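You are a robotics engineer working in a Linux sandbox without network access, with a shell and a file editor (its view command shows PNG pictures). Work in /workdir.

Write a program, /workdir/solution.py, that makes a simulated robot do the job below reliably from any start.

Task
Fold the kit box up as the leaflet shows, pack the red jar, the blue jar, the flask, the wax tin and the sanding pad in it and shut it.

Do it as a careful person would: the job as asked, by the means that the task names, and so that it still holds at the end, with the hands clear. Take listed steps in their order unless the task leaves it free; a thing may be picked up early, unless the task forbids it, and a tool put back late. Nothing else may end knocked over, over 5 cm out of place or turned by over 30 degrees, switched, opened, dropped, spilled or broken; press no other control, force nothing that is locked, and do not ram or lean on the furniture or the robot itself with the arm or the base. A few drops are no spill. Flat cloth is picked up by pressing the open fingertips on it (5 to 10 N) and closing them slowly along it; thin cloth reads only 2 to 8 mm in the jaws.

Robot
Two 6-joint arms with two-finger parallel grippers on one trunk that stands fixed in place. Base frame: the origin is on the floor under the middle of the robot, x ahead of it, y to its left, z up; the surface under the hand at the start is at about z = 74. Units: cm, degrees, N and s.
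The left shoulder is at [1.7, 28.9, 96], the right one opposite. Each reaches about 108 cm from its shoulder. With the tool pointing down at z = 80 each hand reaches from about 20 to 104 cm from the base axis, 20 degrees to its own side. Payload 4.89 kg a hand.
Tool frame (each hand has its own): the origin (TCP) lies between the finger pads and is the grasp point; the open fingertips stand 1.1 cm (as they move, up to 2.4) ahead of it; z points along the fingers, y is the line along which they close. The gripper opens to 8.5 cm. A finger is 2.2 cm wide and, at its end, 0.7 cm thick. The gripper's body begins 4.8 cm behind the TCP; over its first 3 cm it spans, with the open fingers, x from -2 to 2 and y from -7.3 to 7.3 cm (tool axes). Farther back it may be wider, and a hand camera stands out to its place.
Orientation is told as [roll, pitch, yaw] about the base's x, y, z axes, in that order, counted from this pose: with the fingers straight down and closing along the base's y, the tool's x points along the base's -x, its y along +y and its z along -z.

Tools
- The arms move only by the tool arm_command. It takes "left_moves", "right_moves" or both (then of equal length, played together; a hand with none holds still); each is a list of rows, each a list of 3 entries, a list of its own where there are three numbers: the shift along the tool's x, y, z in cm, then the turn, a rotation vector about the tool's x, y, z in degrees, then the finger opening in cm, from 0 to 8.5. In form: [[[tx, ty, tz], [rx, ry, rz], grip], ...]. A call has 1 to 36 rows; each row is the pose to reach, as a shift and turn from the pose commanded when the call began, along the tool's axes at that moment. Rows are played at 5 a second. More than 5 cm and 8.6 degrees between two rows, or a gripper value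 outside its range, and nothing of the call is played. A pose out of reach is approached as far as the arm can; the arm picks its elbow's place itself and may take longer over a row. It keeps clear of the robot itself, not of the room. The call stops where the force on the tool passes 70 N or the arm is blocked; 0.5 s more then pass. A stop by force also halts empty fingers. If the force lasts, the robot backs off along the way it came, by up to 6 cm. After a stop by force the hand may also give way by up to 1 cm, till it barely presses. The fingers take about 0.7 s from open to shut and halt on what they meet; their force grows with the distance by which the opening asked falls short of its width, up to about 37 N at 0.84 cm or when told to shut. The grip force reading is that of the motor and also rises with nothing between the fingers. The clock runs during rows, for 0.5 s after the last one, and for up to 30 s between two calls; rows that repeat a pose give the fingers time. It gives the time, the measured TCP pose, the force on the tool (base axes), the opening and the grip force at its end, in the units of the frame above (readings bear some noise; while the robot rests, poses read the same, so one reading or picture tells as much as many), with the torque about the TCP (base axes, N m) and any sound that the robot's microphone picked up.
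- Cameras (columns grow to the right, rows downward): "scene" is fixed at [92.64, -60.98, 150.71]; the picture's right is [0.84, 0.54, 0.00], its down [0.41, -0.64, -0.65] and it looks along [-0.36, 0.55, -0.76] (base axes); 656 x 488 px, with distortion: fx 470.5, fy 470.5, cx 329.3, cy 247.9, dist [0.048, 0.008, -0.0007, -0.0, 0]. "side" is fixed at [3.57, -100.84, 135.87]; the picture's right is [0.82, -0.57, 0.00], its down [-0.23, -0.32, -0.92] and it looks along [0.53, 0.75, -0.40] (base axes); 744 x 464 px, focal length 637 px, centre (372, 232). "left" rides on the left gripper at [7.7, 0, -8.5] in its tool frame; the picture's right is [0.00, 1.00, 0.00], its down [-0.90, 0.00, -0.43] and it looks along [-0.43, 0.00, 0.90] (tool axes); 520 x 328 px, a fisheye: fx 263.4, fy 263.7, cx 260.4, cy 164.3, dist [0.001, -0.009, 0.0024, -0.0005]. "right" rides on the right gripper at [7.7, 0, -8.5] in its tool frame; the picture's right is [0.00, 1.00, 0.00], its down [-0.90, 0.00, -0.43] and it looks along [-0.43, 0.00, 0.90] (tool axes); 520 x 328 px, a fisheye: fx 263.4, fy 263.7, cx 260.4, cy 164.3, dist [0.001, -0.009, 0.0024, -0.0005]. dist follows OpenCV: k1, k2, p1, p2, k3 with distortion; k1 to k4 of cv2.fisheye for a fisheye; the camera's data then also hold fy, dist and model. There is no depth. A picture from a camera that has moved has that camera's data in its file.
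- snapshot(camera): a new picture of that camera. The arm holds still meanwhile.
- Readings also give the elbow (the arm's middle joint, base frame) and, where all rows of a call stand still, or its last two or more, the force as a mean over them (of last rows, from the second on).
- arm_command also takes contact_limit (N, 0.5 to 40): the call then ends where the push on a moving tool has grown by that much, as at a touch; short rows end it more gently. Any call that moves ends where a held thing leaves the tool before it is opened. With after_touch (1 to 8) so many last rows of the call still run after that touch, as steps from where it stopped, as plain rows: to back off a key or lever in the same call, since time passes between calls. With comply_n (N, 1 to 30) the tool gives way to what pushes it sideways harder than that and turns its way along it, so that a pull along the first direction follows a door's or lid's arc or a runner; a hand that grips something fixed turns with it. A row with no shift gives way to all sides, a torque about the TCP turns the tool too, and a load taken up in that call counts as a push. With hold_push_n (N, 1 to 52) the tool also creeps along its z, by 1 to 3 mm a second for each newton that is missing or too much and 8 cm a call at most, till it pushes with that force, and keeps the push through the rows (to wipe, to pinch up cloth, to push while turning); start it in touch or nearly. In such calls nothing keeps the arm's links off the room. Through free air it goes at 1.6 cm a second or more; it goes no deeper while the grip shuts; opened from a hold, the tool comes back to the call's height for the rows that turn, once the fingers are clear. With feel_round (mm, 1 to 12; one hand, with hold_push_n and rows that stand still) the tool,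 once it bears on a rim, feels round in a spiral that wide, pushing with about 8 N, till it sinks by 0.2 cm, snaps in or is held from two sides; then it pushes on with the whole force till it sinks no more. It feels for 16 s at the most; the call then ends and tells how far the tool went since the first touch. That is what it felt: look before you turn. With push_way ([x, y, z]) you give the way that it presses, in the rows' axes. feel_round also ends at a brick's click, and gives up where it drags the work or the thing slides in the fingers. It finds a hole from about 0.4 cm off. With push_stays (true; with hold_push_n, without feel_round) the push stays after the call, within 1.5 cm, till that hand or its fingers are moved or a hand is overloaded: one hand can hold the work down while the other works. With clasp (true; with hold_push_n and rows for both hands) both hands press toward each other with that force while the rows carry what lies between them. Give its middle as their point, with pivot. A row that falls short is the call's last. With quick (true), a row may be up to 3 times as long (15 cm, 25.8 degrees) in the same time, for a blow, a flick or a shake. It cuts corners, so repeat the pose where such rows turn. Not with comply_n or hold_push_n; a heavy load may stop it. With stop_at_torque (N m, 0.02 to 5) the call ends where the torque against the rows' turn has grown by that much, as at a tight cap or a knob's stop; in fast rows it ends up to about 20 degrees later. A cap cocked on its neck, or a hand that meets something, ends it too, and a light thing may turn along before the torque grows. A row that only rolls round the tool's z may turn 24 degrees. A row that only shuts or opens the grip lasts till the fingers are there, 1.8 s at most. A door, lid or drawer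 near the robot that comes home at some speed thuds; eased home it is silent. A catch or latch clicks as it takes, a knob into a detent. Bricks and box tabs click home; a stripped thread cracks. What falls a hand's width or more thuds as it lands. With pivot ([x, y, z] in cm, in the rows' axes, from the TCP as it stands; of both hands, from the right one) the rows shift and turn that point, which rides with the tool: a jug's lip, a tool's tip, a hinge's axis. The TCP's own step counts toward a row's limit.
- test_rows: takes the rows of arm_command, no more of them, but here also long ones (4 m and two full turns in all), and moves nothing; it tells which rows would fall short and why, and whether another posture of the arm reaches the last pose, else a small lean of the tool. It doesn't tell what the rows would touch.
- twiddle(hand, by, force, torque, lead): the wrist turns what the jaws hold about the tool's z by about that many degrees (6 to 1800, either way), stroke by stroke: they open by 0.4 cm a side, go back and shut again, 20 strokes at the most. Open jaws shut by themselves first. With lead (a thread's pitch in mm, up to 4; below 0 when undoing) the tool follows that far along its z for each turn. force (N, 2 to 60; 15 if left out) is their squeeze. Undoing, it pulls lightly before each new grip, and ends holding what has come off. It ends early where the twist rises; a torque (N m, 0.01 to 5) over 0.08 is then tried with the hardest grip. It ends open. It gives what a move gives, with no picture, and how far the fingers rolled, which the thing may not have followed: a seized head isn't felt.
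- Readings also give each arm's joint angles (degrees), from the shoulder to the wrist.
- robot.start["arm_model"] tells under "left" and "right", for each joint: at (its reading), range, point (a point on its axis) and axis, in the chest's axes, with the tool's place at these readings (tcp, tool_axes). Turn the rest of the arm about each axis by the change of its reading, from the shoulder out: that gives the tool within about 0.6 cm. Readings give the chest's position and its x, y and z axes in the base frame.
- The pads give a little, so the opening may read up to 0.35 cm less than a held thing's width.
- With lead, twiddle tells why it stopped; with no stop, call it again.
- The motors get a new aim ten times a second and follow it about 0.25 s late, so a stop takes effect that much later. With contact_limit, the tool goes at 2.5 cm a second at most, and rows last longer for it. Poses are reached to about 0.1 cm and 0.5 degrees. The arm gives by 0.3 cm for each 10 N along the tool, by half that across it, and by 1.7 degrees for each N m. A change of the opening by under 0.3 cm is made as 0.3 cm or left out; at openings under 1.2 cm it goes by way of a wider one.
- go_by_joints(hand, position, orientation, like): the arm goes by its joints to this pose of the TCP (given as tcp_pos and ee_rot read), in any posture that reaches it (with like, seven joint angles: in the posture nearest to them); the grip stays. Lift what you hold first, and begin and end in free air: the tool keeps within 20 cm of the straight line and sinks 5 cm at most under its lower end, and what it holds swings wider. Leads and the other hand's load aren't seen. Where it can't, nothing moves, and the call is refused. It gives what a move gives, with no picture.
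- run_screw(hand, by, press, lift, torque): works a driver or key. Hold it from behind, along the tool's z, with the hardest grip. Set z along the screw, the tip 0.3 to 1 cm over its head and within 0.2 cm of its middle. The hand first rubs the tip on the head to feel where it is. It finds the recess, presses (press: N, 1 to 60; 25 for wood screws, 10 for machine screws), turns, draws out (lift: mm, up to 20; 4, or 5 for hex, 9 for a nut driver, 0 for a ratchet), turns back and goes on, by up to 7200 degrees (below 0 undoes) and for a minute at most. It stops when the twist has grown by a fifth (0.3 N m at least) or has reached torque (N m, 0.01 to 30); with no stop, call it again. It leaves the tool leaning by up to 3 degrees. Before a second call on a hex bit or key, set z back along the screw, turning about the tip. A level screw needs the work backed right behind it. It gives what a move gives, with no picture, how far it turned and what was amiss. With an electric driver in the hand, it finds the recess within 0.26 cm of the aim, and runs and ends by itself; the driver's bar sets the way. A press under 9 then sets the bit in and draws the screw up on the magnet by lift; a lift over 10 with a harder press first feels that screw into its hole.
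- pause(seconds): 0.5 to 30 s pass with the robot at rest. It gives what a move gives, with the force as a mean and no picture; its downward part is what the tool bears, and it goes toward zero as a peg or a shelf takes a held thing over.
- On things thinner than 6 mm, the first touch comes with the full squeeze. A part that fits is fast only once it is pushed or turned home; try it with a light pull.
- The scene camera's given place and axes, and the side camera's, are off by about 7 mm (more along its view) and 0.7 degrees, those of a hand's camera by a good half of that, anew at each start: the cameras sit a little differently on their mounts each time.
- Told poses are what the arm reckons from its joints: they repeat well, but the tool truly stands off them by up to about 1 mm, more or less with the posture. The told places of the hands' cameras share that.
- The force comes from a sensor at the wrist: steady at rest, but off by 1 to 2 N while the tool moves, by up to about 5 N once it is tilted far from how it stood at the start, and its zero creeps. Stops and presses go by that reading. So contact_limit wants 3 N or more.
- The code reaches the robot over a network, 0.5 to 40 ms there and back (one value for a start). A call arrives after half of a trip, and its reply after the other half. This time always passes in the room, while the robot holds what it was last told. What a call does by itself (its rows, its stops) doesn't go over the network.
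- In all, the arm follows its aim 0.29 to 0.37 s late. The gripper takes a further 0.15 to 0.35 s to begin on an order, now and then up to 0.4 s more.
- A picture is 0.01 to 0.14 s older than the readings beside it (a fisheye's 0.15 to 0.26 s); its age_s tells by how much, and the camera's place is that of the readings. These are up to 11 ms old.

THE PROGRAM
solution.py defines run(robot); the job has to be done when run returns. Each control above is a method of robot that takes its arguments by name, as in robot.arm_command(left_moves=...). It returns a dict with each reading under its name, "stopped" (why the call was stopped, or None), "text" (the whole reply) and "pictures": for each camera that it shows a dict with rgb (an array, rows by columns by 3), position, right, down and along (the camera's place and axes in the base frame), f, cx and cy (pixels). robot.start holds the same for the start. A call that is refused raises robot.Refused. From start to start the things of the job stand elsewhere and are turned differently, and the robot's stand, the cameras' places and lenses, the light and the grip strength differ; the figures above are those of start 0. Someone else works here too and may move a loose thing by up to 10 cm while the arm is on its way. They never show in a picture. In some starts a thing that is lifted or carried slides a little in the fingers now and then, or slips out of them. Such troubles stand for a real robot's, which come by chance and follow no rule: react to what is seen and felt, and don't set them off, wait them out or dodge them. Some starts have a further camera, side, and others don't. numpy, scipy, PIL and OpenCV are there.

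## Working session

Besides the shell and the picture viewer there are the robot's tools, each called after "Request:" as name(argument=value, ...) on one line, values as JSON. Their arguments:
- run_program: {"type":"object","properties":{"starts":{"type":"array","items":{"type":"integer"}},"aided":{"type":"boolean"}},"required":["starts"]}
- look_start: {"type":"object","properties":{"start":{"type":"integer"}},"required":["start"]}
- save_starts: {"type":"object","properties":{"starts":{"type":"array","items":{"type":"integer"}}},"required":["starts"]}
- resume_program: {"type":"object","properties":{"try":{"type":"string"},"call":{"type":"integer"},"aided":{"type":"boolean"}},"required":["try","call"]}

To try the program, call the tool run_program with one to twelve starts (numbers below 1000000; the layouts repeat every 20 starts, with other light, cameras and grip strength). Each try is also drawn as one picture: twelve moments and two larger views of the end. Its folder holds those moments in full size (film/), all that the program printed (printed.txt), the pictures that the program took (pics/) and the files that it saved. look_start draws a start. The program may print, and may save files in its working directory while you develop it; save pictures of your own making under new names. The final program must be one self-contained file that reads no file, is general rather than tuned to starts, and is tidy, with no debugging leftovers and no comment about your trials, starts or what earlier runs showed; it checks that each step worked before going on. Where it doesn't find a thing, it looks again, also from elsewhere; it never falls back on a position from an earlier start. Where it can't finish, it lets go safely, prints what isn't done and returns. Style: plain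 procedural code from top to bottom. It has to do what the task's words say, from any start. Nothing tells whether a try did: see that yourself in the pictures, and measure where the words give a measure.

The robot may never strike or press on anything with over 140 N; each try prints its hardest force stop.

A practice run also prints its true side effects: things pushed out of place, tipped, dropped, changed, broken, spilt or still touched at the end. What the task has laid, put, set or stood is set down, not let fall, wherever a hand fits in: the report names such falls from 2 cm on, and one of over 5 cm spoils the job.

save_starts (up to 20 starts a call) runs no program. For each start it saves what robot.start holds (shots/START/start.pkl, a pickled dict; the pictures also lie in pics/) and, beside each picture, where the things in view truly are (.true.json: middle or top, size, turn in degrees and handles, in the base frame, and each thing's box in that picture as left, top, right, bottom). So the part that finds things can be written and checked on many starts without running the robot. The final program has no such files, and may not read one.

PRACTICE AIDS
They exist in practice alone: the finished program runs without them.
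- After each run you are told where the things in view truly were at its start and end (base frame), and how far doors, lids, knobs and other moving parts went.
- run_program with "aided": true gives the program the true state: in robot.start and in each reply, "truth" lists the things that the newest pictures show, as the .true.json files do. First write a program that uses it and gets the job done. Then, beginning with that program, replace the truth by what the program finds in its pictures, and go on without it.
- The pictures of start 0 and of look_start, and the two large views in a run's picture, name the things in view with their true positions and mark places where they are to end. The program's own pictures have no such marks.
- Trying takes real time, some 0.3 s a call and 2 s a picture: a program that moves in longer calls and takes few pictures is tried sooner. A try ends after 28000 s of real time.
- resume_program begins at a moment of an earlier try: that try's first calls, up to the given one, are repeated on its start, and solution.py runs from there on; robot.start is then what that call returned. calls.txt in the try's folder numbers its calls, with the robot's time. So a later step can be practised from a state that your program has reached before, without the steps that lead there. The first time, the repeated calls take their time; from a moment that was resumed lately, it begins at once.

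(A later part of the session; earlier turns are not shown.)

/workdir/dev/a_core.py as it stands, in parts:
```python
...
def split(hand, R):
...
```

Request:
run_program(starts=[100,101,102,103,104,105,106,107,108,109])

```text
start 100: the program ran to its end; ended at 1065 s after 580 calls; force stops 0; side effects: none; picture: runs/052_start100/film.png
truly, at the start (base frame, cm): kit box middle [74.8, -7.3, 74.1], turned 0.0 degrees; red jar middle [58.6, -27.5, 75.5], turned 41.0 degrees; kit box inside top [74.8, -7.2, 74.3], turned 0.0 degrees; blue jar middle [61.5, -35.6, 75.5], turned -115.0 degrees; flask middle [74.2, -38.3, 75.1], turned 174.0 degrees; wax tin middle [57.0, 29.4, 75.0], turned -39.0 degrees; sanding pad middle [81.4, 30.4, 75.1], turned 173.0 degrees; kit box left lid wing middle [63.5, 14.4, 74.1], turned to 0.0 degrees (shut 90.0, open 0.0); kit box left back ear middle [62.4, 3.4, 74.1], turned to 0.0 degrees (shut 90.0, open 0.0); kit box inner wall middle [74.7, -24.4, 74.1], turned to -0.0 degrees (shut 90.0, open 0.0); kit box left front ear middle [62.3, -18.1, 74.1], turned to -0.0 degrees (shut 90.0, open 0.0); kit box wall top middle [74.7, -21.4, 74.1], turned to -0.0 degrees (shut 90.0, open 0.0); kit box front wall middle [74.7, -18.3, 74.1], turned to -0.0 degrees (shut 90.0, open 0.0); kit box lid middle [74.8, 14.0, 74.1], turned to 0.0 degrees (shut 90.0, open 0.0); kit box left side middle [62.3, -7.3, 74.1], turned to 0.0 degrees (shut 90.0, open 0.0); kit box back wall middle [74.8, 3.6, 74.1], turned to -0.0 degrees (shut 90.0, open 0.0)
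truly, at the end (base frame, cm): kit box middle [68.2, -3.3, 74.1], turned -2.0 degrees; red jar middle [66.5, -7.1, 75.8], turned 134.0 degrees; kit box inside top [68.2, -3.1, 74.3], turned -2.0 degrees; blue jar middle [73.4, 0.5, 75.8], turned -81.0 degrees; flask middle [72.7, -5.5, 75.4], turned 134.0 degrees; wax tin middle [62.5, -3.3, 75.3], turned -36.0 degrees; sanding pad middle [67.2, 1.6, 75.4], turned 175.0 degrees; yellow dish middle [57.5, 57.0, 74.7], turned -90.0 degrees; pink pot middle [57.0, 72.0, 76.3], turned -90.0 degrees; kit box left front ear middle [61.3, -10.9, 76.9], turned to 89.6 degrees (shut 90.0, open 0.0); folded blue t-shirt middle [78.7, 61.7, 77.1], turned -89.0 degrees; kit box wall top middle [68.0, -11.1, 79.6], turned to 94.3 degrees (shut 90.0, open 0.0); folded blue t-shirt middle [77.9, 60.9, 75.0], turned -91.0 degrees; kit box front wall middle [68.0, -11.5, 76.9], turned to 89.5 degrees (shut 90.0, open 0.0)
truly, parts that move: kit box left lid wing turns from 90 (shut) to 0 (open) degrees: 0 at the start, 0 to 165 on the way, 95.3 at the end; kit box left back ear turns from 90 (shut) to 0 (open) degrees: 0 at the start, -56.7 to 150.5 on the way, 89.5 at the end; kit box inner wall turns from 90 (shut) to 0 (open) degrees: -0 at the start, -0 to 99.7 on the way, 84.9 at the end; kit box left front ear turns from 90 (shut) to 0 (open) degrees: -0 at the start, -56.8 to 152 on the way, 89.6 at the end; kit box wall top turns from 90 (shut) to 0 (open) degrees: -0 at the start, -0 to 98.3 on the way, 94.3 at the end; kit box front wall turns from 90 (shut) to 0 (open) degrees: -0 at the start, -0 to 90.5 on the way, 89.5 at the end; kit box lid turns from 90 (shut) to 0 (open) degrees: 0 at the start, 0 to 94.5 on the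 way, 94.5 at the end; kit box left side turns from 90 (shut) to 0 (open) degrees: 0 at the start, 0 to 154.4 on the way, 89.8 at the end
Trying to pack the box: the flask does not go into the box.
The box is folded, packed and shut.

start 101: the program ran to its end; ended at 783 s after 397 calls; force stops 0; side effects: none; picture: runs/052_start101/film.png
truly, at the start (base frame, cm): kit box middle [64.6, -5.5, 74.1], turned -7.0 degrees; red jar middle [59.2, -33.4, 75.5], turned 49.0 degrees; kit box inside top [64.7, -5.3, 74.3], turned -7.0 degrees; blue jar middle [77.0, -31.5, 75.5], turned 126.0 degrees; flask middle [46.6, -39.8, 75.1], turned 41.0 degrees; wax tin middle [69.4, 39.1, 75.0], turned -144.0 degrees; sanding pad middle [52.0, 31.2, 75.1], turned -171.0 degrees; kit box inner wall middle [62.4, -22.4, 74.1], turned to -0.0 degrees (shut 90.0, open 0.0); kit box wall top middle [62.8, -19.4, 74.1], turned to -0.0 degrees (shut 90.0, open 0.0); kit box lid flap middle [68.7, 25.5, 74.1], turned to 0.0 degrees (shut 90.0, open 0.0); kit box right front ear middle [75.5, -17.7, 74.1], turned to -0.0 degrees (shut 90.0, open 0.0); kit box front wall middle [63.2, -16.3, 74.1], turned to -0.0 degrees (shut 90.0, open 0.0); kit box left lid wing middle [56.2, 17.5, 74.1], turned to 0.0 degrees (shut 90.0, open 0.0); kit box lid middle [67.4, 15.7, 74.1], turned to 0.0 degrees (shut 90.0, open 0.0); kit box right lid wing middle [78.7, 14.6, 74.1], turned to 0.0 degrees (shut 90.0, open 0.0); kit box back wall middle [66.1, 5.4, 74.1], turned to -0.0 degrees (shut 90.0, open 0.0)
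truly, at the end (base frame, cm): kit box middle [64.2, -5.1, 74.1], turned -7.0 degrees; red jar middle [62.1, -8.8, 75.8], turned 121.0 degrees; kit box inside top [64.2, -5.0, 74.3], turned -7.0 degrees; blue jar middle [69.6, -2.0, 75.8], turned 154.0 degrees; flask middle [68.4, -7.7, 75.4], turned -51.0 degrees; wax tin middle [58.6, -4.6, 75.3], turned -162.0 degrees; sanding pad middle [63.7, -0.3, 75.4], turned 170.0 degrees; yellow dish middle [47.5, 62.0, 74.7], turned -90.0 degrees; scrap tray middle [66.5, -63.0, 75.6], turned -90.0 degrees; kit box wall top middle [63.2, -12.9, 79.6], turned to 93.8 degrees (shut 90.0, open 0.0); folded blue t-shirt middle [68.7, 66.7, 77.1], turned -89.0 degrees; kit box left front ear middle [56.6, -12.1, 76.8], turned to 89.6 degrees (shut 90.0, open 0.0); folded blue t-shirt middle [67.9, 65.9, 75.0], turned -91.0 degrees; kit box front wall middle [63.2, -13.2, 76.9], turned to 89.5 degrees (shut 90.0, open 0.0); kit box inner wall middle [63.2, -12.5, 76.9], turned to 85.4 degrees (shut 90.0, open 0.0); kit box lid flap middle [63.3, -12.1, 76.9], turned to 85.8 degrees (shut 90.0, open 0.0)
truly, parts that move: kit box inner wall turns from 90 (shut) to 0 (open) degrees: -0 at the start, -0 to 109.2 on the way, 85.4 at the end; kit box wall top turns from 90 (shut) to 0 (open) degrees: -0 at the start, -0 to 98.5 on the way, 93.8 at the end; kit box lid flap turns from 90 (shut) to 0 (open) degrees: 0 at the start, -12.2 to 109.4 on the way, 85.8 at the end; kit box right front ear turns from 90 (shut) to 0 (open) degrees: -0 at the start, -51.1 to 151.2 on the way, 89.6 at the end; kit box front wall turns from 90 (shut) to 0 (open) degrees: -0 at the start, -0 to 90.5 on the way, 89.5 at the end; kit box left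 lid wing turns from 90 (shut) to 0 (open) degrees: 0 at the start, 0 to 165.9 on the way, 96.7 at the end; kit box lid turns from 90 (shut) to 0 (open) degrees: 0 at the start, 0 to 94 on the way, 94 at the end; kit box right lid wing turns from 90 (shut) to 0 (open) degrees: 0 at the start, 0 to 165.6 on the way, 95.6 at the end
The box is folded, packed and shut.

start 102: the program ran to its end; ended at 1122 s after 600 calls; force stops 0; side effects: none; picture: runs/052_start102/film.png
truly, at the start (base frame, cm): kit box middle [64.9, -7.9, 74.1], turned 0.0 degrees; red jar middle [53.6, -31.9, 75.5], turned -5.0 degrees; kit box inside top [64.9, -7.8, 74.3], turned 0.0 degrees; blue jar middle [74.5, -32.0, 75.5], turned 148.0 degrees; flask middle [63.7, -41.5, 75.1], turned 104.0 degrees; wax tin middle [59.8, 42.1, 75.0], turned 55.0 degrees; sanding pad middle [87.1, 36.9, 75.1], turned 71.0 degrees; kit box inner wall middle [64.8, -25.0, 74.1], turned to -0.0 degrees (shut 90.0, open 0.0); kit box wall top middle [64.8, -21.9, 74.1], turned to -0.0 degrees (shut 90.0, open 0.0); kit box front wall middle [64.8, -18.9, 74.1], turned to -0.0 degrees (shut 90.0, open 0.0); kit box left front ear middle [52.4, -18.7, 74.1], turned to -0.0 degrees (shut 90.0, open 0.0); kit box right front ear middle [77.2, -18.7, 74.1], turned to -0.0 degrees (shut 90.0, open 0.0); kit box left lid wing middle [53.6, 13.8, 74.1], turned to 0.0 degrees (shut 90.0, open 0.0); kit box lid middle [64.9, 13.4, 74.1], turned to 0.0 degrees (shut 90.0, open 0.0); kit box left back ear middle [52.5, 2.8, 74.1], turned to 0.0 degrees (shut 90.0, open 0.0); kit box lid flap middle [64.9, 23.3, 74.1], turned to 0.0 degrees (shut 90.0, open 0.0)
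truly, at the end (base frame, cm): kit box middle [64.6, -7.7, 74.1], turned 1.0 degrees; red jar middle [63.1, -11.6, 75.8], turned 76.0 degrees; kit box inside top [64.6, -7.6, 74.3], turned 1.0 degrees; blue jar middle [69.4, -3.9, 75.8], turned -175.0 degrees; flask middle [69.2, -9.9, 75.4], turned 138.0 degrees; wax tin middle [58.9, -8.0, 75.3], turned 45.0 degrees; sanding pad middle [63.4, -3.0, 75.4], turned -1.0 degrees; yellow dish middle [52.5, 62.0, 74.7], turned -90.0 degrees; kit box wall top middle [64.7, -15.6, 79.6], turned to 92.1 degrees (shut 90.0, open 0.0); kit box left front ear middle [58.0, -15.6, 76.9], turned to 89.6 degrees (shut 90.0, open 0.0); kit box front wall middle [64.7, -15.9, 76.9], turned to 89.5 degrees (shut 90.0, open 0.0); kit box inner wall middle [64.7, -15.2, 76.9], turned to 87.2 degrees (shut 90.0, open 0.0); kit box lid flap middle [64.7, -14.8, 76.9], turned to 88.1 degrees (shut 90.0, open 0.0); scrap tray middle [71.5, -63.0, 75.6], turned -90.0 degrees; folded blue t-shirt middle [73.7, 66.7, 77.1], turned -89.0 degrees; kit box right front ear middle [71.5, -15.5, 76.9], turned to 89.6 degrees (shut 90.0, open 0.0)
truly, parts that move: kit box inner wall turns from 90 (shut) to 0 (open) degrees: -0 at the start, -0 to 109.4 on the way, 87.2 at the end; kit box wall top turns from 90 (shut) to 0 (open) degrees: -0 at the start, -0 to 97.9 on the way, 92.1 at the end; kit box front wall turns from 90 (shut) to 0 (open) degrees: -0 at the start, -0 to 90.5 on the way, 89.5 at the end; kit box left front ear turns from 90 (shut) to 0 (open) degrees: -0 at the start, -58.2 to 150.8 on the way, 89.6 at the end; kit box right front ear turns from 90 (shut) to 0 (open) degrees: -0 at the start, -49.6 to 150.7 on the way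, 89.6 at the end; kit box left lid wing turns from 90 (shut) to 0 (open) degrees: 0 at the start, 0 to 165.5 on the way, 95.7 at the end; kit box lid turns from 90 (shut) to 0 (open) degrees: 0 at the start, 0 to 92 on the way, 92 at the end; kit box left back ear turns from 90 (shut) to 0 (open) degrees: 0 at the start, -58.2 to 151.9 on the way, 89.6 at the end
Trying to pack the box: the flask does not go into the box.
The box is folded, packed and shut.

start 103: the program ran to its end; ended at 808 s after 409 calls; force stops 0; side effects: none; picture: runs/052_start103/film.png
truly, at the start (base frame, cm): kit box middle [73.9, -4.6, 74.1], turned 1.0 degrees; red jar middle [62.1, -27.2, 75.5], turned 17.0 degrees; kit box inside top [73.9, -4.4, 74.3], turned 1.0 degrees; blue jar middle [91.2, -28.6, 75.5], turned -21.0 degrees; flask middle [76.5, -38.5, 75.1], turned 17.0 degrees; wax tin middle [60.6, 43.4, 75.0], turned -139.0 degrees; sanding pad middle [70.5, 35.8, 75.1], turned -177.0 degrees; kit box inner wall middle [74.1, -21.7, 74.1], turned to -0.0 degrees (shut 90.0, open 0.0); kit box wall top middle [74.0, -18.6, 74.1], turned to -0.0 degrees (shut 90.0, open 0.0); kit box left lid wing middle [62.2, 16.9, 74.1], turned to 0.0 degrees (shut 90.0, open 0.0); kit box front wall middle [74.0, -15.5, 74.1], turned to -0.0 degrees (shut 90.0, open 0.0); kit box left back ear middle [61.3, 6.0, 74.1], turned to 0.0 degrees (shut 90.0, open 0.0); kit box left front ear middle [61.6, -15.5, 74.1], turned to -0.0 degrees (shut 90.0, open 0.0); kit box lid middle [73.6, 16.7, 74.1], turned to 0.0 degrees (shut 90.0, open 0.0); kit box right front ear middle [86.4, -15.2, 74.1], turned to -0.0 degrees (shut 90.0, open 0.0); kit box left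 side middle [61.4, -4.8, 74.1], turned to 0.0 degrees (shut 90.0, open 0.0)
truly, at the end (base frame, cm): kit box middle [69.8, -3.0, 74.1], turned 8.0 degrees; red jar middle [68.8, -6.9, 75.8], turned 105.0 degrees; kit box inside top [69.7, -2.9, 74.3], turned 8.0 degrees; blue jar middle [74.1, 1.4, 75.8], turned 23.0 degrees; flask middle [74.5, -4.6, 75.4], turned -36.0 degrees; wax tin middle [64.0, -4.0, 75.3], turned -142.0 degrees; sanding pad middle [68.0, 1.6, 75.4], turned -175.0 degrees; yellow dish middle [57.5, 67.0, 74.7], turned -90.0 degrees; scrap tray middle [76.5, -58.0, 75.6], turned -90.0 degrees; kit box left front ear middle [64.2, -11.7, 76.9], turned to 89.6 degrees (shut 90.0, open 0.0); acorn finial middle [76.5, -76.2, 94.7], turned -90.0 degrees; kit box wall top middle [70.8, -10.8, 79.6], turned to 93.9 degrees (shut 90.0, open 0.0)
truly, parts that move: kit box inner wall turns from 90 (shut) to 0 (open) degrees: -0 at the start, -0 to 109.5 on the way, 85.3 at the end; kit box wall top turns from 90 (shut) to 0 (open) degrees: -0 at the start, -0 to 98.3 on the way, 93.9 at the end; kit box left lid wing turns from 90 (shut) to 0 (open) degrees: 0 at the start, 0 to 165 on the way, 95.4 at the end; kit box front wall turns from 90 (shut) to 0 (open) degrees: -0 at the start, -0 to 90.5 on the way, 89.5 at the end; kit box left back ear turns from 90 (shut) to 0 (open) degrees: 0 at the start, -61 to 150.3 on the way, 89.5 at the end; kit box left front ear turns from 90 (shut) to 0 (open) degrees: -0 at the start, -61 to 153 on the way, 89.6 at the end; kit box lid turns from 90 (shut) to 0 (open) degrees: 0 at the start, 0 to 94.2 on the way, 94.2 at the end; kit box right front ear turns from 90 (shut) to 0 (open) degrees: -0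 at the start, -51.6 to 151.2 on the way, 89.6 at the end
The box is folded, packed and shut.

start 104: the program ran to its end; ended at 834 s after 425 calls; force stops 0; side effects: none; picture: runs/052_start104/film.png
truly, at the start (base frame, cm): kit box middle [64.1, -16.1, 74.1], turned 6.0 degrees; red jar middle [71.6, -51.8, 75.5], turned -97.0 degrees; kit box inside top [64.1, -16.0, 74.3], turned 6.0 degrees; blue jar middle [62.8, -42.1, 75.5], turned -24.0 degrees; flask middle [87.5, -36.3, 75.1], turned 89.0 degrees; wax tin middle [58.6, 23.8, 75.0], turned -99.0 degrees; sanding pad middle [70.1, 26.2, 75.1], turned 132.0 degrees; kit box lid middle [61.7, 5.1, 74.1], turned to 0.0 degrees (shut 90.0, open 0.0); kit box inner wall middle [66.1, -33.1, 74.1], turned to -0.0 degrees (shut 90.0, open 0.0); kit box lid flap middle [60.6, 14.9, 74.1], turned to 0.0 degrees (shut 90.0, open 0.0); kit box wall top middle [65.7, -30.1, 74.1], turned to -0.0 degrees (shut 90.0, open 0.0); kit box left lid wing middle [50.4, 4.1, 74.1], turned to 0.0 degrees (shut 90.0, open 0.0); kit box left front ear middle [53.0, -28.2, 74.1], turned to -0.0 degrees (shut 90.0, open 0.0); kit box back wall middle [62.9, -5.3, 74.1], turned to -0.0 degrees (shut 90.0, open 0.0); kit box right lid wing middle [72.9, 6.7, 74.1], turned to 0.0 degrees (shut 90.0, open 0.0); kit box front wall middle [65.4, -27.0, 74.1], turned to -0.0 degrees (shut 90.0, open 0.0)
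truly, at the end (base frame, cm): kit box middle [64.2, -11.3, 74.1], turned 6.0 degrees; red jar middle [63.1, -15.5, 75.8], turned -55.0 degrees; kit box inside top [64.2, -11.1, 74.3], turned 6.0 degrees; blue jar middle [68.9, -6.9, 75.8], turned 17.0 degrees; flask middle [68.8, -12.9, 75.4], turned -37.0 degrees; wax tin middle [58.6, -11.9, 75.3], turned -104.0 degrees; sanding pad middle [62.5, -6.5, 75.4], turned -177.0 degrees; yellow dish middle [52.5, 57.0, 74.7], turned -90.0 degrees; kit box left front ear middle [58.4, -19.8, 76.9], turned to 89.6 degrees (shut 90.0, open 0.0); kit box wall top middle [65.1, -19.1, 79.6], turned to 94.6 degrees (shut 90.0, open 0.0); kit box front wall middle [65.1, -19.4, 76.9], turned to 89.5 degrees (shut 90.0, open 0.0); kit box inner wall middle [65.0, -18.7, 76.9], turned to 84.6 degrees (shut 90.0, open 0.0); kit box lid flap middle [65.0, -18.3, 77.1], turned to 86.5 degrees (shut 90.0, open 0.0); folded blue t-shirt middle [73.7, 61.7, 77.1], turned -89.0 degrees; kit box left side middle [54.6, -12.3, 76.9], turned to 90.1 degrees (shut 90.0, open 0.0); kit box left lid wing middle [55.2, -11.8, 77.4], turned to 95.4 degrees (shut 90.0, open 0.0)
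truly, parts that move: kit box lid turns from 90 (shut) to 0 (open) degrees: 0 at the start, 0 to 93.2 on the way, 93.2 at the end; kit box inner wall turns from 90 (shut) to 0 (open) degrees: -0 at the start, -0 to 109.4 on the way, 84.6 at the end; kit box lid flap turns from 90 (shut) to 0 (open) degrees: 0 at the start, -11.5 to 109.6 on the way, 86.5 at the end; kit box wall top turns from 90 (shut) to 0 (open) degrees: -0 at the start, -0 to 98.1 on the way, 94.6 at the end; kit box left lid wing turns from 90 (shut) to 0 (open) degrees: 0 at the start, 0 to 164.9 on the way, 95.4 at the end; kit box left front ear turns from 90 (shut) to 0 (open) degrees: -0 at the start, -61.3 to 151.3 on the way, 89.6 at the end; kit box back wall turns from 90 (shut) to 0 (open) degrees: -0 at the start, -0 to 90.5 on the way, 87.8 at the end; kit box right lid wing turns from 90 (shut) to 0 (open) degrees: 0 at the start, 0 to 165 on the way, 95.4 at the end
The box is folded, packed and shut.

start 105: the program ran to its end; ended at 1027 s after 528 calls; force stops 0; side effects: none; picture: runs/052_start105/film.png
truly, at the start (base frame, cm): kit box middle [56.5, -0.1, 74.1], turned 39.0 degrees; red jar middle [73.0, -19.2, 75.5], turned 83.0 degrees; kit box inside top [56.4, 0.0, 74.3], turned 39.0 degrees; blue jar middle [57.5, -29.6, 75.5], turned 149.0 degrees; flask middle [53.2, -38.0, 75.1], turned 142.0 degrees; wax tin middle [58.0, 36.3, 75.0], turned -137.0 degrees; sanding pad middle [68.1, 46.2, 75.1], turned 179.0 degrees; kit box right back ear middle [59.5, 16.1, 74.1], turned to 0.0 degrees (shut 90.0, open 0.0); kit box left front ear middle [53.6, -16.2, 74.1], turned to -0.0 degrees (shut 90.0, open 0.0); kit box inner wall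 middle [67.2, -13.4, 74.1], turned to -0.0 degrees (shut 90.0, open 0.0); kit box right side middle [66.3, 7.7, 74.1], turned to -0.0 degrees (shut 90.0, open 0.0); kit box wall top middle [65.3, -11.0, 74.1], turned to -0.0 degrees (shut 90.0, open 0.0); kit box right lid wing middle [51.9, 23.9, 74.1], turned to 0.0 degrees (shut 90.0, open 0.0); kit box front wall middle [63.4, -8.6, 74.1], turned to -0.0 degrees (shut 90.0, open 0.0); kit box back wall middle [49.7, 8.5, 74.1], turned to -0.0 degrees (shut 90.0, open 0.0); kit box left side middle [46.8, -7.8, 74.1], turned to 0.0 degrees (shut 90.0, open 0.0)
truly, at the end (base frame, cm): kit box middle [58.7, 2.9, 74.1], turned 6.0 degrees; red jar middle [57.6, -1.2, 75.8], turned 168.0 degrees; kit box inside top [58.7, 3.0, 74.3], turned 6.0 degrees; blue jar middle [63.2, 7.1, 75.8], turned -167.0 degrees; flask middle [63.6, 1.0, 75.4], turned 143.0 degrees; wax tin middle [53.0, 1.8, 75.3], turned -141.0 degrees; sanding pad middle [57.1, 7.4, 75.4], turned -176.0 degrees; yellow dish middle [47.5, 62.0, 74.7], turned -90.0 degrees; scrap tray middle [66.5, -63.0, 75.6], turned -90.0 degrees; folded blue t-shirt middle [68.7, 66.7, 77.1], turned -89.0 degrees; folded blue t-shirt middle [67.9, 65.9, 75.0], turned -91.0 degrees; kit box back wall middle [57.8, 11.1, 76.9], turned to 87.8 degrees (shut 90.0, open 0.0); kit box left back ear middle [51.2, 9.9, 76.9], turned to 89.5 degrees (shut 90.0, open 0.0); acorn finial middle [66.5, -81.2, 94.7], turned -90.0 degrees; kit box right back ear middle [64.5, 11.4, 76.9], turned to 89.5 degrees (shut 90.0, open 0.0)
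truly, parts that move: kit box right back ear turns from 90 (shut) to 0 (open) degrees: 0 at the start, -56.5 to 150 on the way, 89.5 at the end; kit box left front ear turns from 90 (shut) to 0 (open) degrees: -0 at the start, -61.3 to 151.7 on the way, 89.6 at the end; kit box inner wall turns from 90 (shut) to 0 (open) degrees: -0 at the start, -0 to 108.5 on the way, 85 at the end; kit box right side turns from 90 (shut) to 0 (open) degrees: -0 at the start, -0 to 154.3 on the way, 89.8 at the end; kit box wall top turns from 90 (shut) to 0 (open) degrees: -0 at the start, -0 to 98 on the way, 94.3 at the end; kit box right lid wing turns from 90 (shut) to 0 (open) degrees: 0 at the start, 0 to 166.8 on the way, 96.3 at the end; kit box front wall turns from 90 (shut) to 0 (open) degrees: -0 at the start, -0 to 90.5 on the way, 89.5 at the end; kit box back wall turns from 90 (shut) to 0 (open) degrees: -0 at the start, -0 to 90.5 on the way, 87.8 at the end
Trying to shut the box: the lid does not stay shut.
The box is folded, packed and shut.

start 106: the program ran to its end; ended at 801 s after 414 calls; force stops 0; side effects: none; picture: runs/052_start106/film.png
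truly, at the start (base frame, cm): kit box middle [63.1, -9.9, 74.1], turned 2.0 degrees; red jar middle [50.9, -40.8, 75.5], turned -33.0 degrees; kit box inside top [63.1, -9.8, 74.3], turned 2.0 degrees; blue jar middle [63.4, -41.3, 75.5], turned 65.0 degrees; flask middle [77.8, -31.4, 75.1], turned 37.0 degrees; wax tin middle [53.8, 35.7, 75.0], turned 13.0 degrees; sanding pad middle [70.5, 36.4, 75.1], turned 175.0 degrees; kit box inner wall middle [63.7, -27.0, 74.1], turned to -0.0 degrees (shut 90.0, open 0.0); kit box wall top middle [63.6, -23.9, 74.1], turned to -0.0 degrees (shut 90.0, open 0.0); kit box front wall middle [63.5, -20.9, 74.1], turned to -0.0 degrees (shut 90.0, open 0.0); kit box lid flap middle [61.9, 21.3, 74.1], turned to 0.0 degrees (shut 90.0, open 0.0); kit box left front ear middle [51.1, -21.2, 74.1], turned to -0.0 degrees (shut 90.0, open 0.0); kit box right front ear middle [75.9, -20.2, 74.1], turned to -0.0 degrees (shut 90.0, open 0.0); kit box right lid wing middle [73.6, 12.1, 74.1], turned to 0.0 degrees (shut 90.0, open 0.0); kit box lid middle [62.3, 11.4, 74.1], turned to 0.0 degrees (shut 90.0, open 0.0); kit box left side middle [50.7, -10.4, 74.1], turned to 0.0 degrees (shut 90.0, open 0.0)
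truly, at the end (base frame, cm): kit box middle [62.9, -9.7, 74.1], turned 3.0 degrees; red jar middle [61.6, -13.7, 75.8], turned 50.0 degrees; kit box inside top [62.9, -9.6, 74.3], turned 3.0 degrees; blue jar middle [67.5, -5.8, 75.8], turned 103.0 degrees; flask middle [67.4, -11.7, 75.4], turned -41.0 degrees; wax tin middle [57.1, -10.1, 75.3], turned 5.0 degrees; sanding pad middle [61.4, -5.2, 75.4], turned -180.0 degrees; yellow dish middle [52.5, 62.0, 74.7], turned -90.0 degrees; kit box wall top middle [63.3, -17.6, 79.6], turned to 94.5 degrees (shut 90.0, open 0.0); kit box left front ear middle [56.6, -17.9, 76.9], turned to 89.6 degrees (shut 90.0, open 0.0); kit box front wall middle [63.3, -17.9, 76.9], turned to 89.5 degrees (shut 90.0, open 0.0); kit box inner wall middle [63.3, -17.2, 76.9], turned to 84.8 degrees (shut 90.0, open 0.0); kit box lid flap middle [63.3, -16.7, 76.7], turned to 85.2 degrees (shut 90.0, open 0.0); kit box right front ear middle [70.0, -17.2, 76.8], turned to 89.6 degrees (shut 90.0, open 0.0); scrap tray middle [71.5, -63.0, 75.6], turned -90.0 degrees; kit box left side middle [53.2, -10.2, 76.9], turned to 89.9 degrees (shut 90.0, open 0.0)
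truly, parts that move: kit box inner wall turns from 90 (shut) to 0 (open) degrees: -0 at the start, -0 to 107.1 on the way, 84.8 at the end; kit box wall top turns from 90 (shut) to 0 (open) degrees: -0 at the start, -0 to 97.3 on the way, 94.5 at the end; kit box front wall turns from 90 (shut) to 0 (open) degrees: -0 at the start, -0 to 90.5 on the way, 89.5 at the end; kit box lid flap turns from 90 (shut) to 0 (open) degrees: 0 at the start, -12.4 to 110.8 on the way, 85.2 at the end; kit box left front ear turns from 90 (shut) to 0 (open) degrees: -0 at the start, -62.8 to 151.3 on the way, 89.6 at the end; kit box right front ear turns from 90 (shut) to 0 (open) degrees: -0 at the start, -69.9 to 152.9 on the way, 89.6 at the end; kit box right lid wing turns from 90 (shut) to 0 (open) degrees: 0 at the start, 0 to 166.5 on the way, 96.3 at the end; kit box lid turns from 90 (shut) to 0 (open) degrees: 0 at the start, 0 to 94.5 on the way, 94.5 at the end
The box is folded, packed and shut.

start 107: the program ran to its end; ended at 889 s after 464 calls; force stops 0; side effects: none; picture: runs/052_start107/film.png
truly, at the start (base frame, cm): kit box middle [70.9, 10.2, 74.1], turned 171.0 degrees; red jar middle [56.7, -26.2, 75.5], turned -143.0 degrees; kit box inside top [70.9, 10.1, 74.3], turned 171.0 degrees; blue jar middle [68.8, -29.6, 75.5], turned 160.0 degrees; flask middle [85.2, -30.9, 75.1], turned -137.0 degrees; wax tin middle [54.4, 21.3, 75.0], turned -173.0 degrees; sanding pad middle [66.8, 42.7, 75.1], turned 109.0 degrees; kit box right side middle [58.6, 12.2, 74.1], turned to 0.0 degrees (shut 90.0, open 0.0); kit box right front ear middle [60.4, 22.9, 74.1], turned to -0.0 degrees (shut 90.0, open 0.0); kit box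 right back ear middle [56.9, 1.6, 74.1], turned to 0.0 degrees (shut 90.0, open 0.0); kit box lid flap middle [65.8, -20.6, 74.1], turned to 0.0 degrees (shut 90.0, open 0.0); kit box front wall middle [72.6, 21.0, 74.1], turned to -0.0 degrees (shut 90.0, open 0.0); kit box wall top middle [73.1, 24.1, 74.1], turned to -0.0 degrees (shut 90.0, open 0.0); kit box inner wall middle [73.6, 27.1, 74.1], turned to -0.0 degrees (shut 90.0, open 0.0); scrap tray middle [76.5, -53.0, 75.6], turned -90.0 degrees; kit box back wall middle [69.1, -0.5, 74.1], turned to -0.0 degrees (shut 90.0, open 0.0)
truly, at the end (base frame, cm): kit box middle [69.5, 4.5, 74.1], turned 170.0 degrees; red jar middle [68.5, 8.5, 75.8], turned 127.0 degrees; kit box inside top [69.4, 4.3, 74.3], turned 170.0 degrees; blue jar middle [73.8, 0.2, 75.8], turned 114.0 degrees; flask middle [74.3, 5.9, 75.4], turned -146.0 degrees; wax tin middle [64.0, 5.7, 75.3], turned -172.0 degrees; sanding pad middle [67.5, -0.2, 75.4], turned 173.0 degrees; scrap tray middle [76.5, -53.0, 75.6], turned -90.0 degrees; kit box right front ear middle [64.2, 13.3, 76.9], turned to 89.6 degrees (shut 90.0, open 0.0); yellow dish middle [57.5, 72.0, 74.7], turned -90.0 degrees; kit box wall top middle [70.8, 12.2, 79.6], turned to 94.7 degrees (shut 90.0, open 0.0); kit box front wall middle [70.9, 12.5, 76.9], turned to 89.5 degrees (shut 90.0, open 0.0)
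truly, parts that move: kit box right side turns from 90 (shut) to 0 (open) degrees: 0 at the start, 0 to 154.3 on the way, 90 at the end; kit box right front ear turns from 90 (shut) to 0 (open) degrees: -0 at the start, -56.6 to 151.6 on the way, 89.6 at the end; kit box right back ear turns from 90 (shut) to 0 (open) degrees: 0 at the start, -56.6 to 151.4 on the way, 89.5 at the end; kit box lid flap turns from 90 (shut) to 0 (open) degrees: 0 at the start, -11.6 to 109.3 on the way, 87.2 at the end; kit box front wall turns from 90 (shut) to 0 (open) degrees: -0 at the start, -0 to 90.5 on the way, 89.5 at the end; kit box wall top turns from 90 (shut) to 0 (open) degrees: -0 at the start, -0 to 98.2 on the way, 94.7 at the end; kit box inner wall turns from 90 (shut) to 0 (open) degrees: -0 at the start, -0 to 108.8 on the way, 84.5 at the end; kit box back wall turns from 90 (shut) to 0 (open) degrees: -0 at the start, -0 to 90.5 on the way, 87.7 at the end
The box is folded, packed and shut.

start 108: the program ran to its end; ended at 836 s after 420 calls; force stops 0; side effects: none; picture: runs/052_start108/film.png
truly, at the start (base frame, cm): kit box middle [78.1, 3.2, 74.1], turned -9.0 degrees; red jar middle [78.3, -22.6, 75.5], turned -61.0 degrees; kit box inside top [78.2, 3.4, 74.3], turned -9.0 degrees; blue jar middle [64.0, -38.3, 75.5], turned -74.0 degrees; flask middle [96.3, -22.5, 75.1], turned 76.0 degrees; wax tin middle [65.6, 42.1, 75.0], turned -30.0 degrees; sanding pad middle [82.3, 44.0, 75.1], turned -90.0 degrees; kit box left back ear middle [67.6, 15.8, 74.1], turned to 0.0 degrees (shut 90.0, open 0.0); kit box left side middle [65.9, 5.2, 74.1], turned to 0.0 degrees (shut 90.0, open 0.0); kit box left lid wing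 middle [70.5, 26.4, 74.1], turned to 0.0 degrees (shut 90.0, open 0.0); kit box inner wall middle [75.4, -13.6, 74.1], turned to -0.0 degrees (shut 90.0, open 0.0); kit box left front ear middle [64.2, -5.4, 74.1], turned to -0.0 degrees (shut 90.0, open 0.0); kit box back wall middle [79.9, 14.0, 74.1], turned to -0.0 degrees (shut 90.0, open 0.0); kit box wall top middle [75.9, -10.6, 74.1], turned to -0.0 degrees (shut 90.0, open 0.0); kit box lid middle [81.6, 24.2, 74.1], turned to 0.0 degrees (shut 90.0, open 0.0); scrap tray middle [81.5, -58.0, 75.6], turned -90.0 degrees
truly, at the end (base frame, cm): kit box middle [72.3, 5.9, 74.1], turned -8.0 degrees; red jar middle [70.3, 2.3, 75.8], turned 11.0 degrees; kit box inside top [72.3, 6.1, 74.3], turned -8.0 degrees; blue jar middle [77.8, 9.0, 75.8], turned -46.0 degrees; flask middle [76.5, 3.3, 75.4], turned -52.0 degrees; wax tin middle [66.6, 6.6, 75.3], turned -49.0 degrees; sanding pad middle [71.8, 10.8, 75.4], turned -11.0 degrees; yellow dish middle [62.5, 67.0, 74.7], turned -90.0 degrees; kit box left back ear middle [66.7, 14.6, 76.9], turned to 89.5 degrees (shut 90.0, open 0.0)
truly, parts that move: kit box left back ear turns from 90 (shut) to 0 (open) degrees: 0 at the start, -57.6 to 149.9 on the way, 89.5 at the end; kit box left side turns from 90 (shut) to 0 (open) degrees: 0 at the start, 0 to 154.6 on the way, 89.9 at the end; kit box left lid wing turns from 90 (shut) to 0 (open) degrees: 0 at the start, 0 to 165.9 on the way, 96.1 at the end; kit box inner wall turns from 90 (shut) to 0 (open) degrees: -0 at the start, -0 to 107.7 on the way, 85.3 at the end; kit box left front ear turns from 90 (shut) to 0 (open) degrees: -0 at the start, -57.7 to 151.3 on the way, 89.6 at the end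; kit box back wall turns from 90 (shut) to 0 (open) degrees: -0 at the start, -0 to 90.5 on the way, 87.8 at the end; kit box wall top turns from 90 (shut) to 0 (open) degrees: -0 at the start, -0 to 98.1 on the way, 94 at the end; kit box lid turns from 90 (shut) to 0 (open) degrees: 0 at the start, 0 to 93.8 on the way, 93.8 at the end
The box is folded, packed and shut.

start 109: the program ran to its end; ended at 892 s after 464 calls; force stops 0; side effects: none; picture: runs/052_start109/film.png
truly, at the start (base frame, cm): kit box middle [68.3, -9.6, 74.1], turned -9.0 degrees; red jar middle [79.5, -46.0, 75.5], turned 32.0 degrees; kit box inside top [68.3, -9.4, 74.3], turned -9.0 degrees; blue jar middle [99.4, -22.0, 75.5], turned 107.0 degrees; flask middle [83.9, -30.4, 75.1], turned 32.0 degrees; wax tin middle [64.2, 33.5, 75.0], turned -56.0 degrees; sanding pad middle [85.9, 29.1, 75.1], turned -84.0 degrees; kit box inner wall middle [65.7, -26.4, 74.1], turned to -0.0 degrees (shut 90.0, open 0.0); kit box wall top middle [66.1, -23.4, 74.1], turned to -0.0 degrees (shut 90.0, open 0.0); kit box left lid wing middle [60.4, 13.6, 74.1], turned to 0.0 degrees (shut 90.0, open 0.0); kit box front wall middle [66.6, -20.4, 74.1], turned to -0.0 degrees (shut 90.0, open 0.0); kit box left back ear middle [57.7, 3.0, 74.1], turned to 0.0 degrees (shut 90.0, open 0.0); kit box left front ear middle [54.4, -18.3, 74.1], turned to -0.0 degrees (shut 90.0, open 0.0); kit box right front ear middle [78.9, -22.1, 74.1], turned to -0.0 degrees (shut 90.0, open 0.0); kit box lid middle [71.5, 11.5, 74.1], turned to 0.0 degrees (shut 90.0, open 0.0); kit box lid flap middle [73.1, 21.3, 74.1], turned to 0.0 degrees (shut 90.0, open 0.0)
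truly, at the end (base frame, cm): kit box middle [70.9, 5.3, 74.1], turned -10.0 degrees; red jar middle [68.7, 1.7, 75.8], turned 102.0 degrees; kit box inside top [70.9, 5.5, 74.3], turned -10.0 degrees; blue jar middle [76.4, 8.0, 75.8], turned 117.0 degrees; flask middle [74.9, 2.5, 75.4], turned -54.0 degrees; wax tin middle [65.2, 6.3, 75.3], turned -78.0 degrees; sanding pad middle [70.7, 10.3, 75.4], turned -12.0 degrees; yellow dish middle [62.5, 57.0, 74.7], turned -90.0 degrees; kit box left back ear middle [65.7, 14.3, 76.9], turned to 89.5 degrees (shut 90.0, open 0.0); pink pot middle [62.0, 72.0, 76.3], turned -90.0 degrees; kit box back wall middle [72.4, 13.5, 76.9], turned to 87.9 degrees (shut 90.0, open 0.0)
truly, parts that move: kit box inner wall turns from 90 (shut) to 0 (open) degrees: -0 at the start, -0 to 100.4 on the way, 85.3 at the end; kit box wall top turns from 90 (shut) to 0 (open) degrees: -0 at the start, -0 to 97.7 on the way, 94 at the end; kit box left lid wing turns from 90 (shut) to 0 (open) degrees: 0 at the start, 0 to 165.6 on the way, 95.6 at the end; kit box front wall turns from 90 (shut) to 0 (open) degrees: -0 at the start, -0 to 90.5 on the way, 89.5 at the end; kit box left back ear turns from 90 (shut) to 0 (open) degrees: 0 at the start, -60.3 to 148.8 on the way, 89.5 at the end; kit box left front ear turns from 90 (shut) to 0 (open) degrees: -0 at the start, -60.4 to 152 on the way, 89.6 at the end; kit box right front ear turns from 90 (shut) to 0 (open) degrees: -0 at the start, -48.9 to 151.7 on the way, 89.6 at the end; kit box lid turns from 90 (shut) to 0 (open) degrees: 0 at the start, 0 to 94.6 on the way, 94.6 at the end
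The box is folded, packed and shut.
```

```bash
cd /workdir; ls runs/052_start100 runs/052_start100/film; ls runs/052_start100/pics | wc -l; ls runs/052_start100/pics | tail -70 | grep png | tr '\n' ' '; echo; grep snapshot runs/052_start100/calls.txt | awk '{print $1":"$2}' | tail -34 | tr '\n' ' '
```

```text
runs/052_start100:
calls.txt
film
film.png
pics
printed.txt
solution.py

runs/052_start100/film:
00_0s.png
01_41s.png
02_82s.png
03_125s.png
04_178s.png
05_250s.png
06_383s.png
07_528s.png
08_688s.png
09_803s.png
10_945s.png
11_1065s.png
164
371_right.png 385_right.png 388_right.png 402_right.png 405_right.png 419_right.png 422_right.png 435_right.png 438_right.png 452_right.png 457_left.png 458_right.png 461_left.png 462_right.png 467_right.png 480_right.png 483_right.png 497_right.png 501_left.png 514_left.png 518_left.png 532_left.png 536_right.png 550_right.png 553_right.png 566_right.png 570_right.png 583_right.png 586_right.png 600_right.png 603_left.png 604_right.png 618_right.png 634_left.png 635_right.png 
338:635.0 341:639.0 354:661.4 357:665.4 370:689.1 373:693.2 386:715.0 389:718.9 402:742.6 407:749.5 408:749.5 411:755.1 412:755.1 416:762.7 429:784.3 432:788.5 445:812.1 449:820.2 462:844.5 465:851.1 479:881.1 483:890.4 496:913.8 499:917.9 512:942.1 515:946.2 528:969.2 531:973.3 544:997.2 547:1001.2 548:1001.2 562:1028.6 577:1059.1 578:1059.1 
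```

View /workdir/runs/052_start105/film.png

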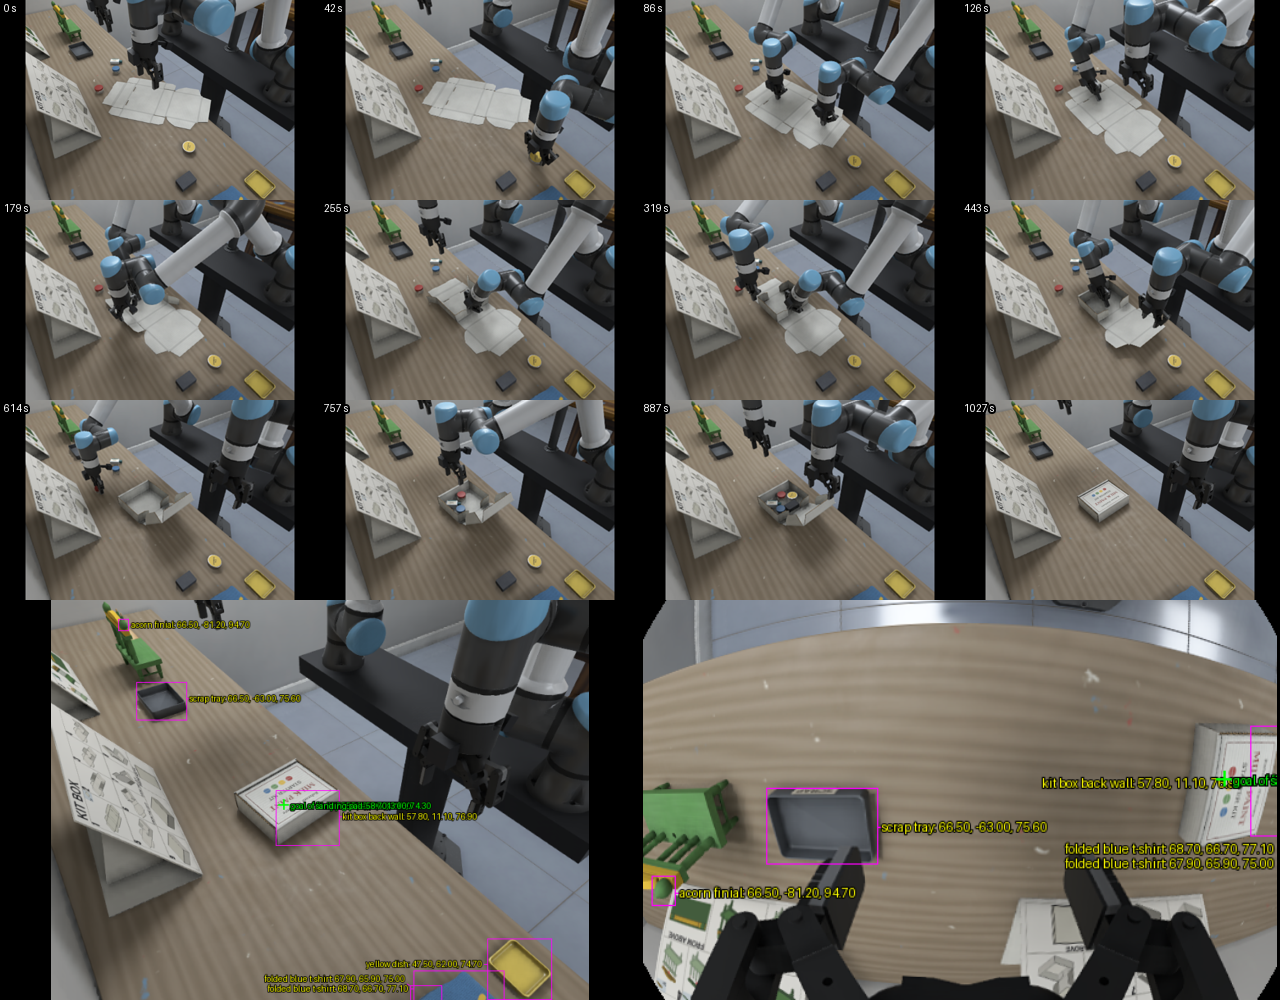

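```bash
cd /workdir && ls runs/052_start105/pics | grep png | tail -12 | tr '\n' ' '; python3 - <<'E'
import cv2,glob,numpy as np
def pics(run): return sorted(f for f in glob.glob(f'/workdir/runs/{run}/pics/*.png'))
def tile(fs):
    out=[]
    for f in fs:
        im=cv2.resize(cv2.imread(f),(390,246)); cv2.putText(im,f.split('/')[-3][-3:]+' '+f.split('/')[-1],(3,14),0,0.5,(0,0,255),1); out.append(im)
    return np.hstack(out)
p=pics('052_start105'); q=pics('052_start100')
i=[k for k,f in enumerate(q) if '385_' in f][0]
cv2.imwrite('/tmp/o.png',np.vstack([tile(p[-10:-7]),tile(p[-7:-4]),tile(p[-3:]),tile(q[i:i+3]),tile(q[i+3:i+6])]))
E
```

```text
509_left.png 510_right.png 524_right.png 540_left.png 541_right.png 545_left.png 546_right.png 549_left.png 550_right.png 565_right.png 580_left.png 581_right.png 
```

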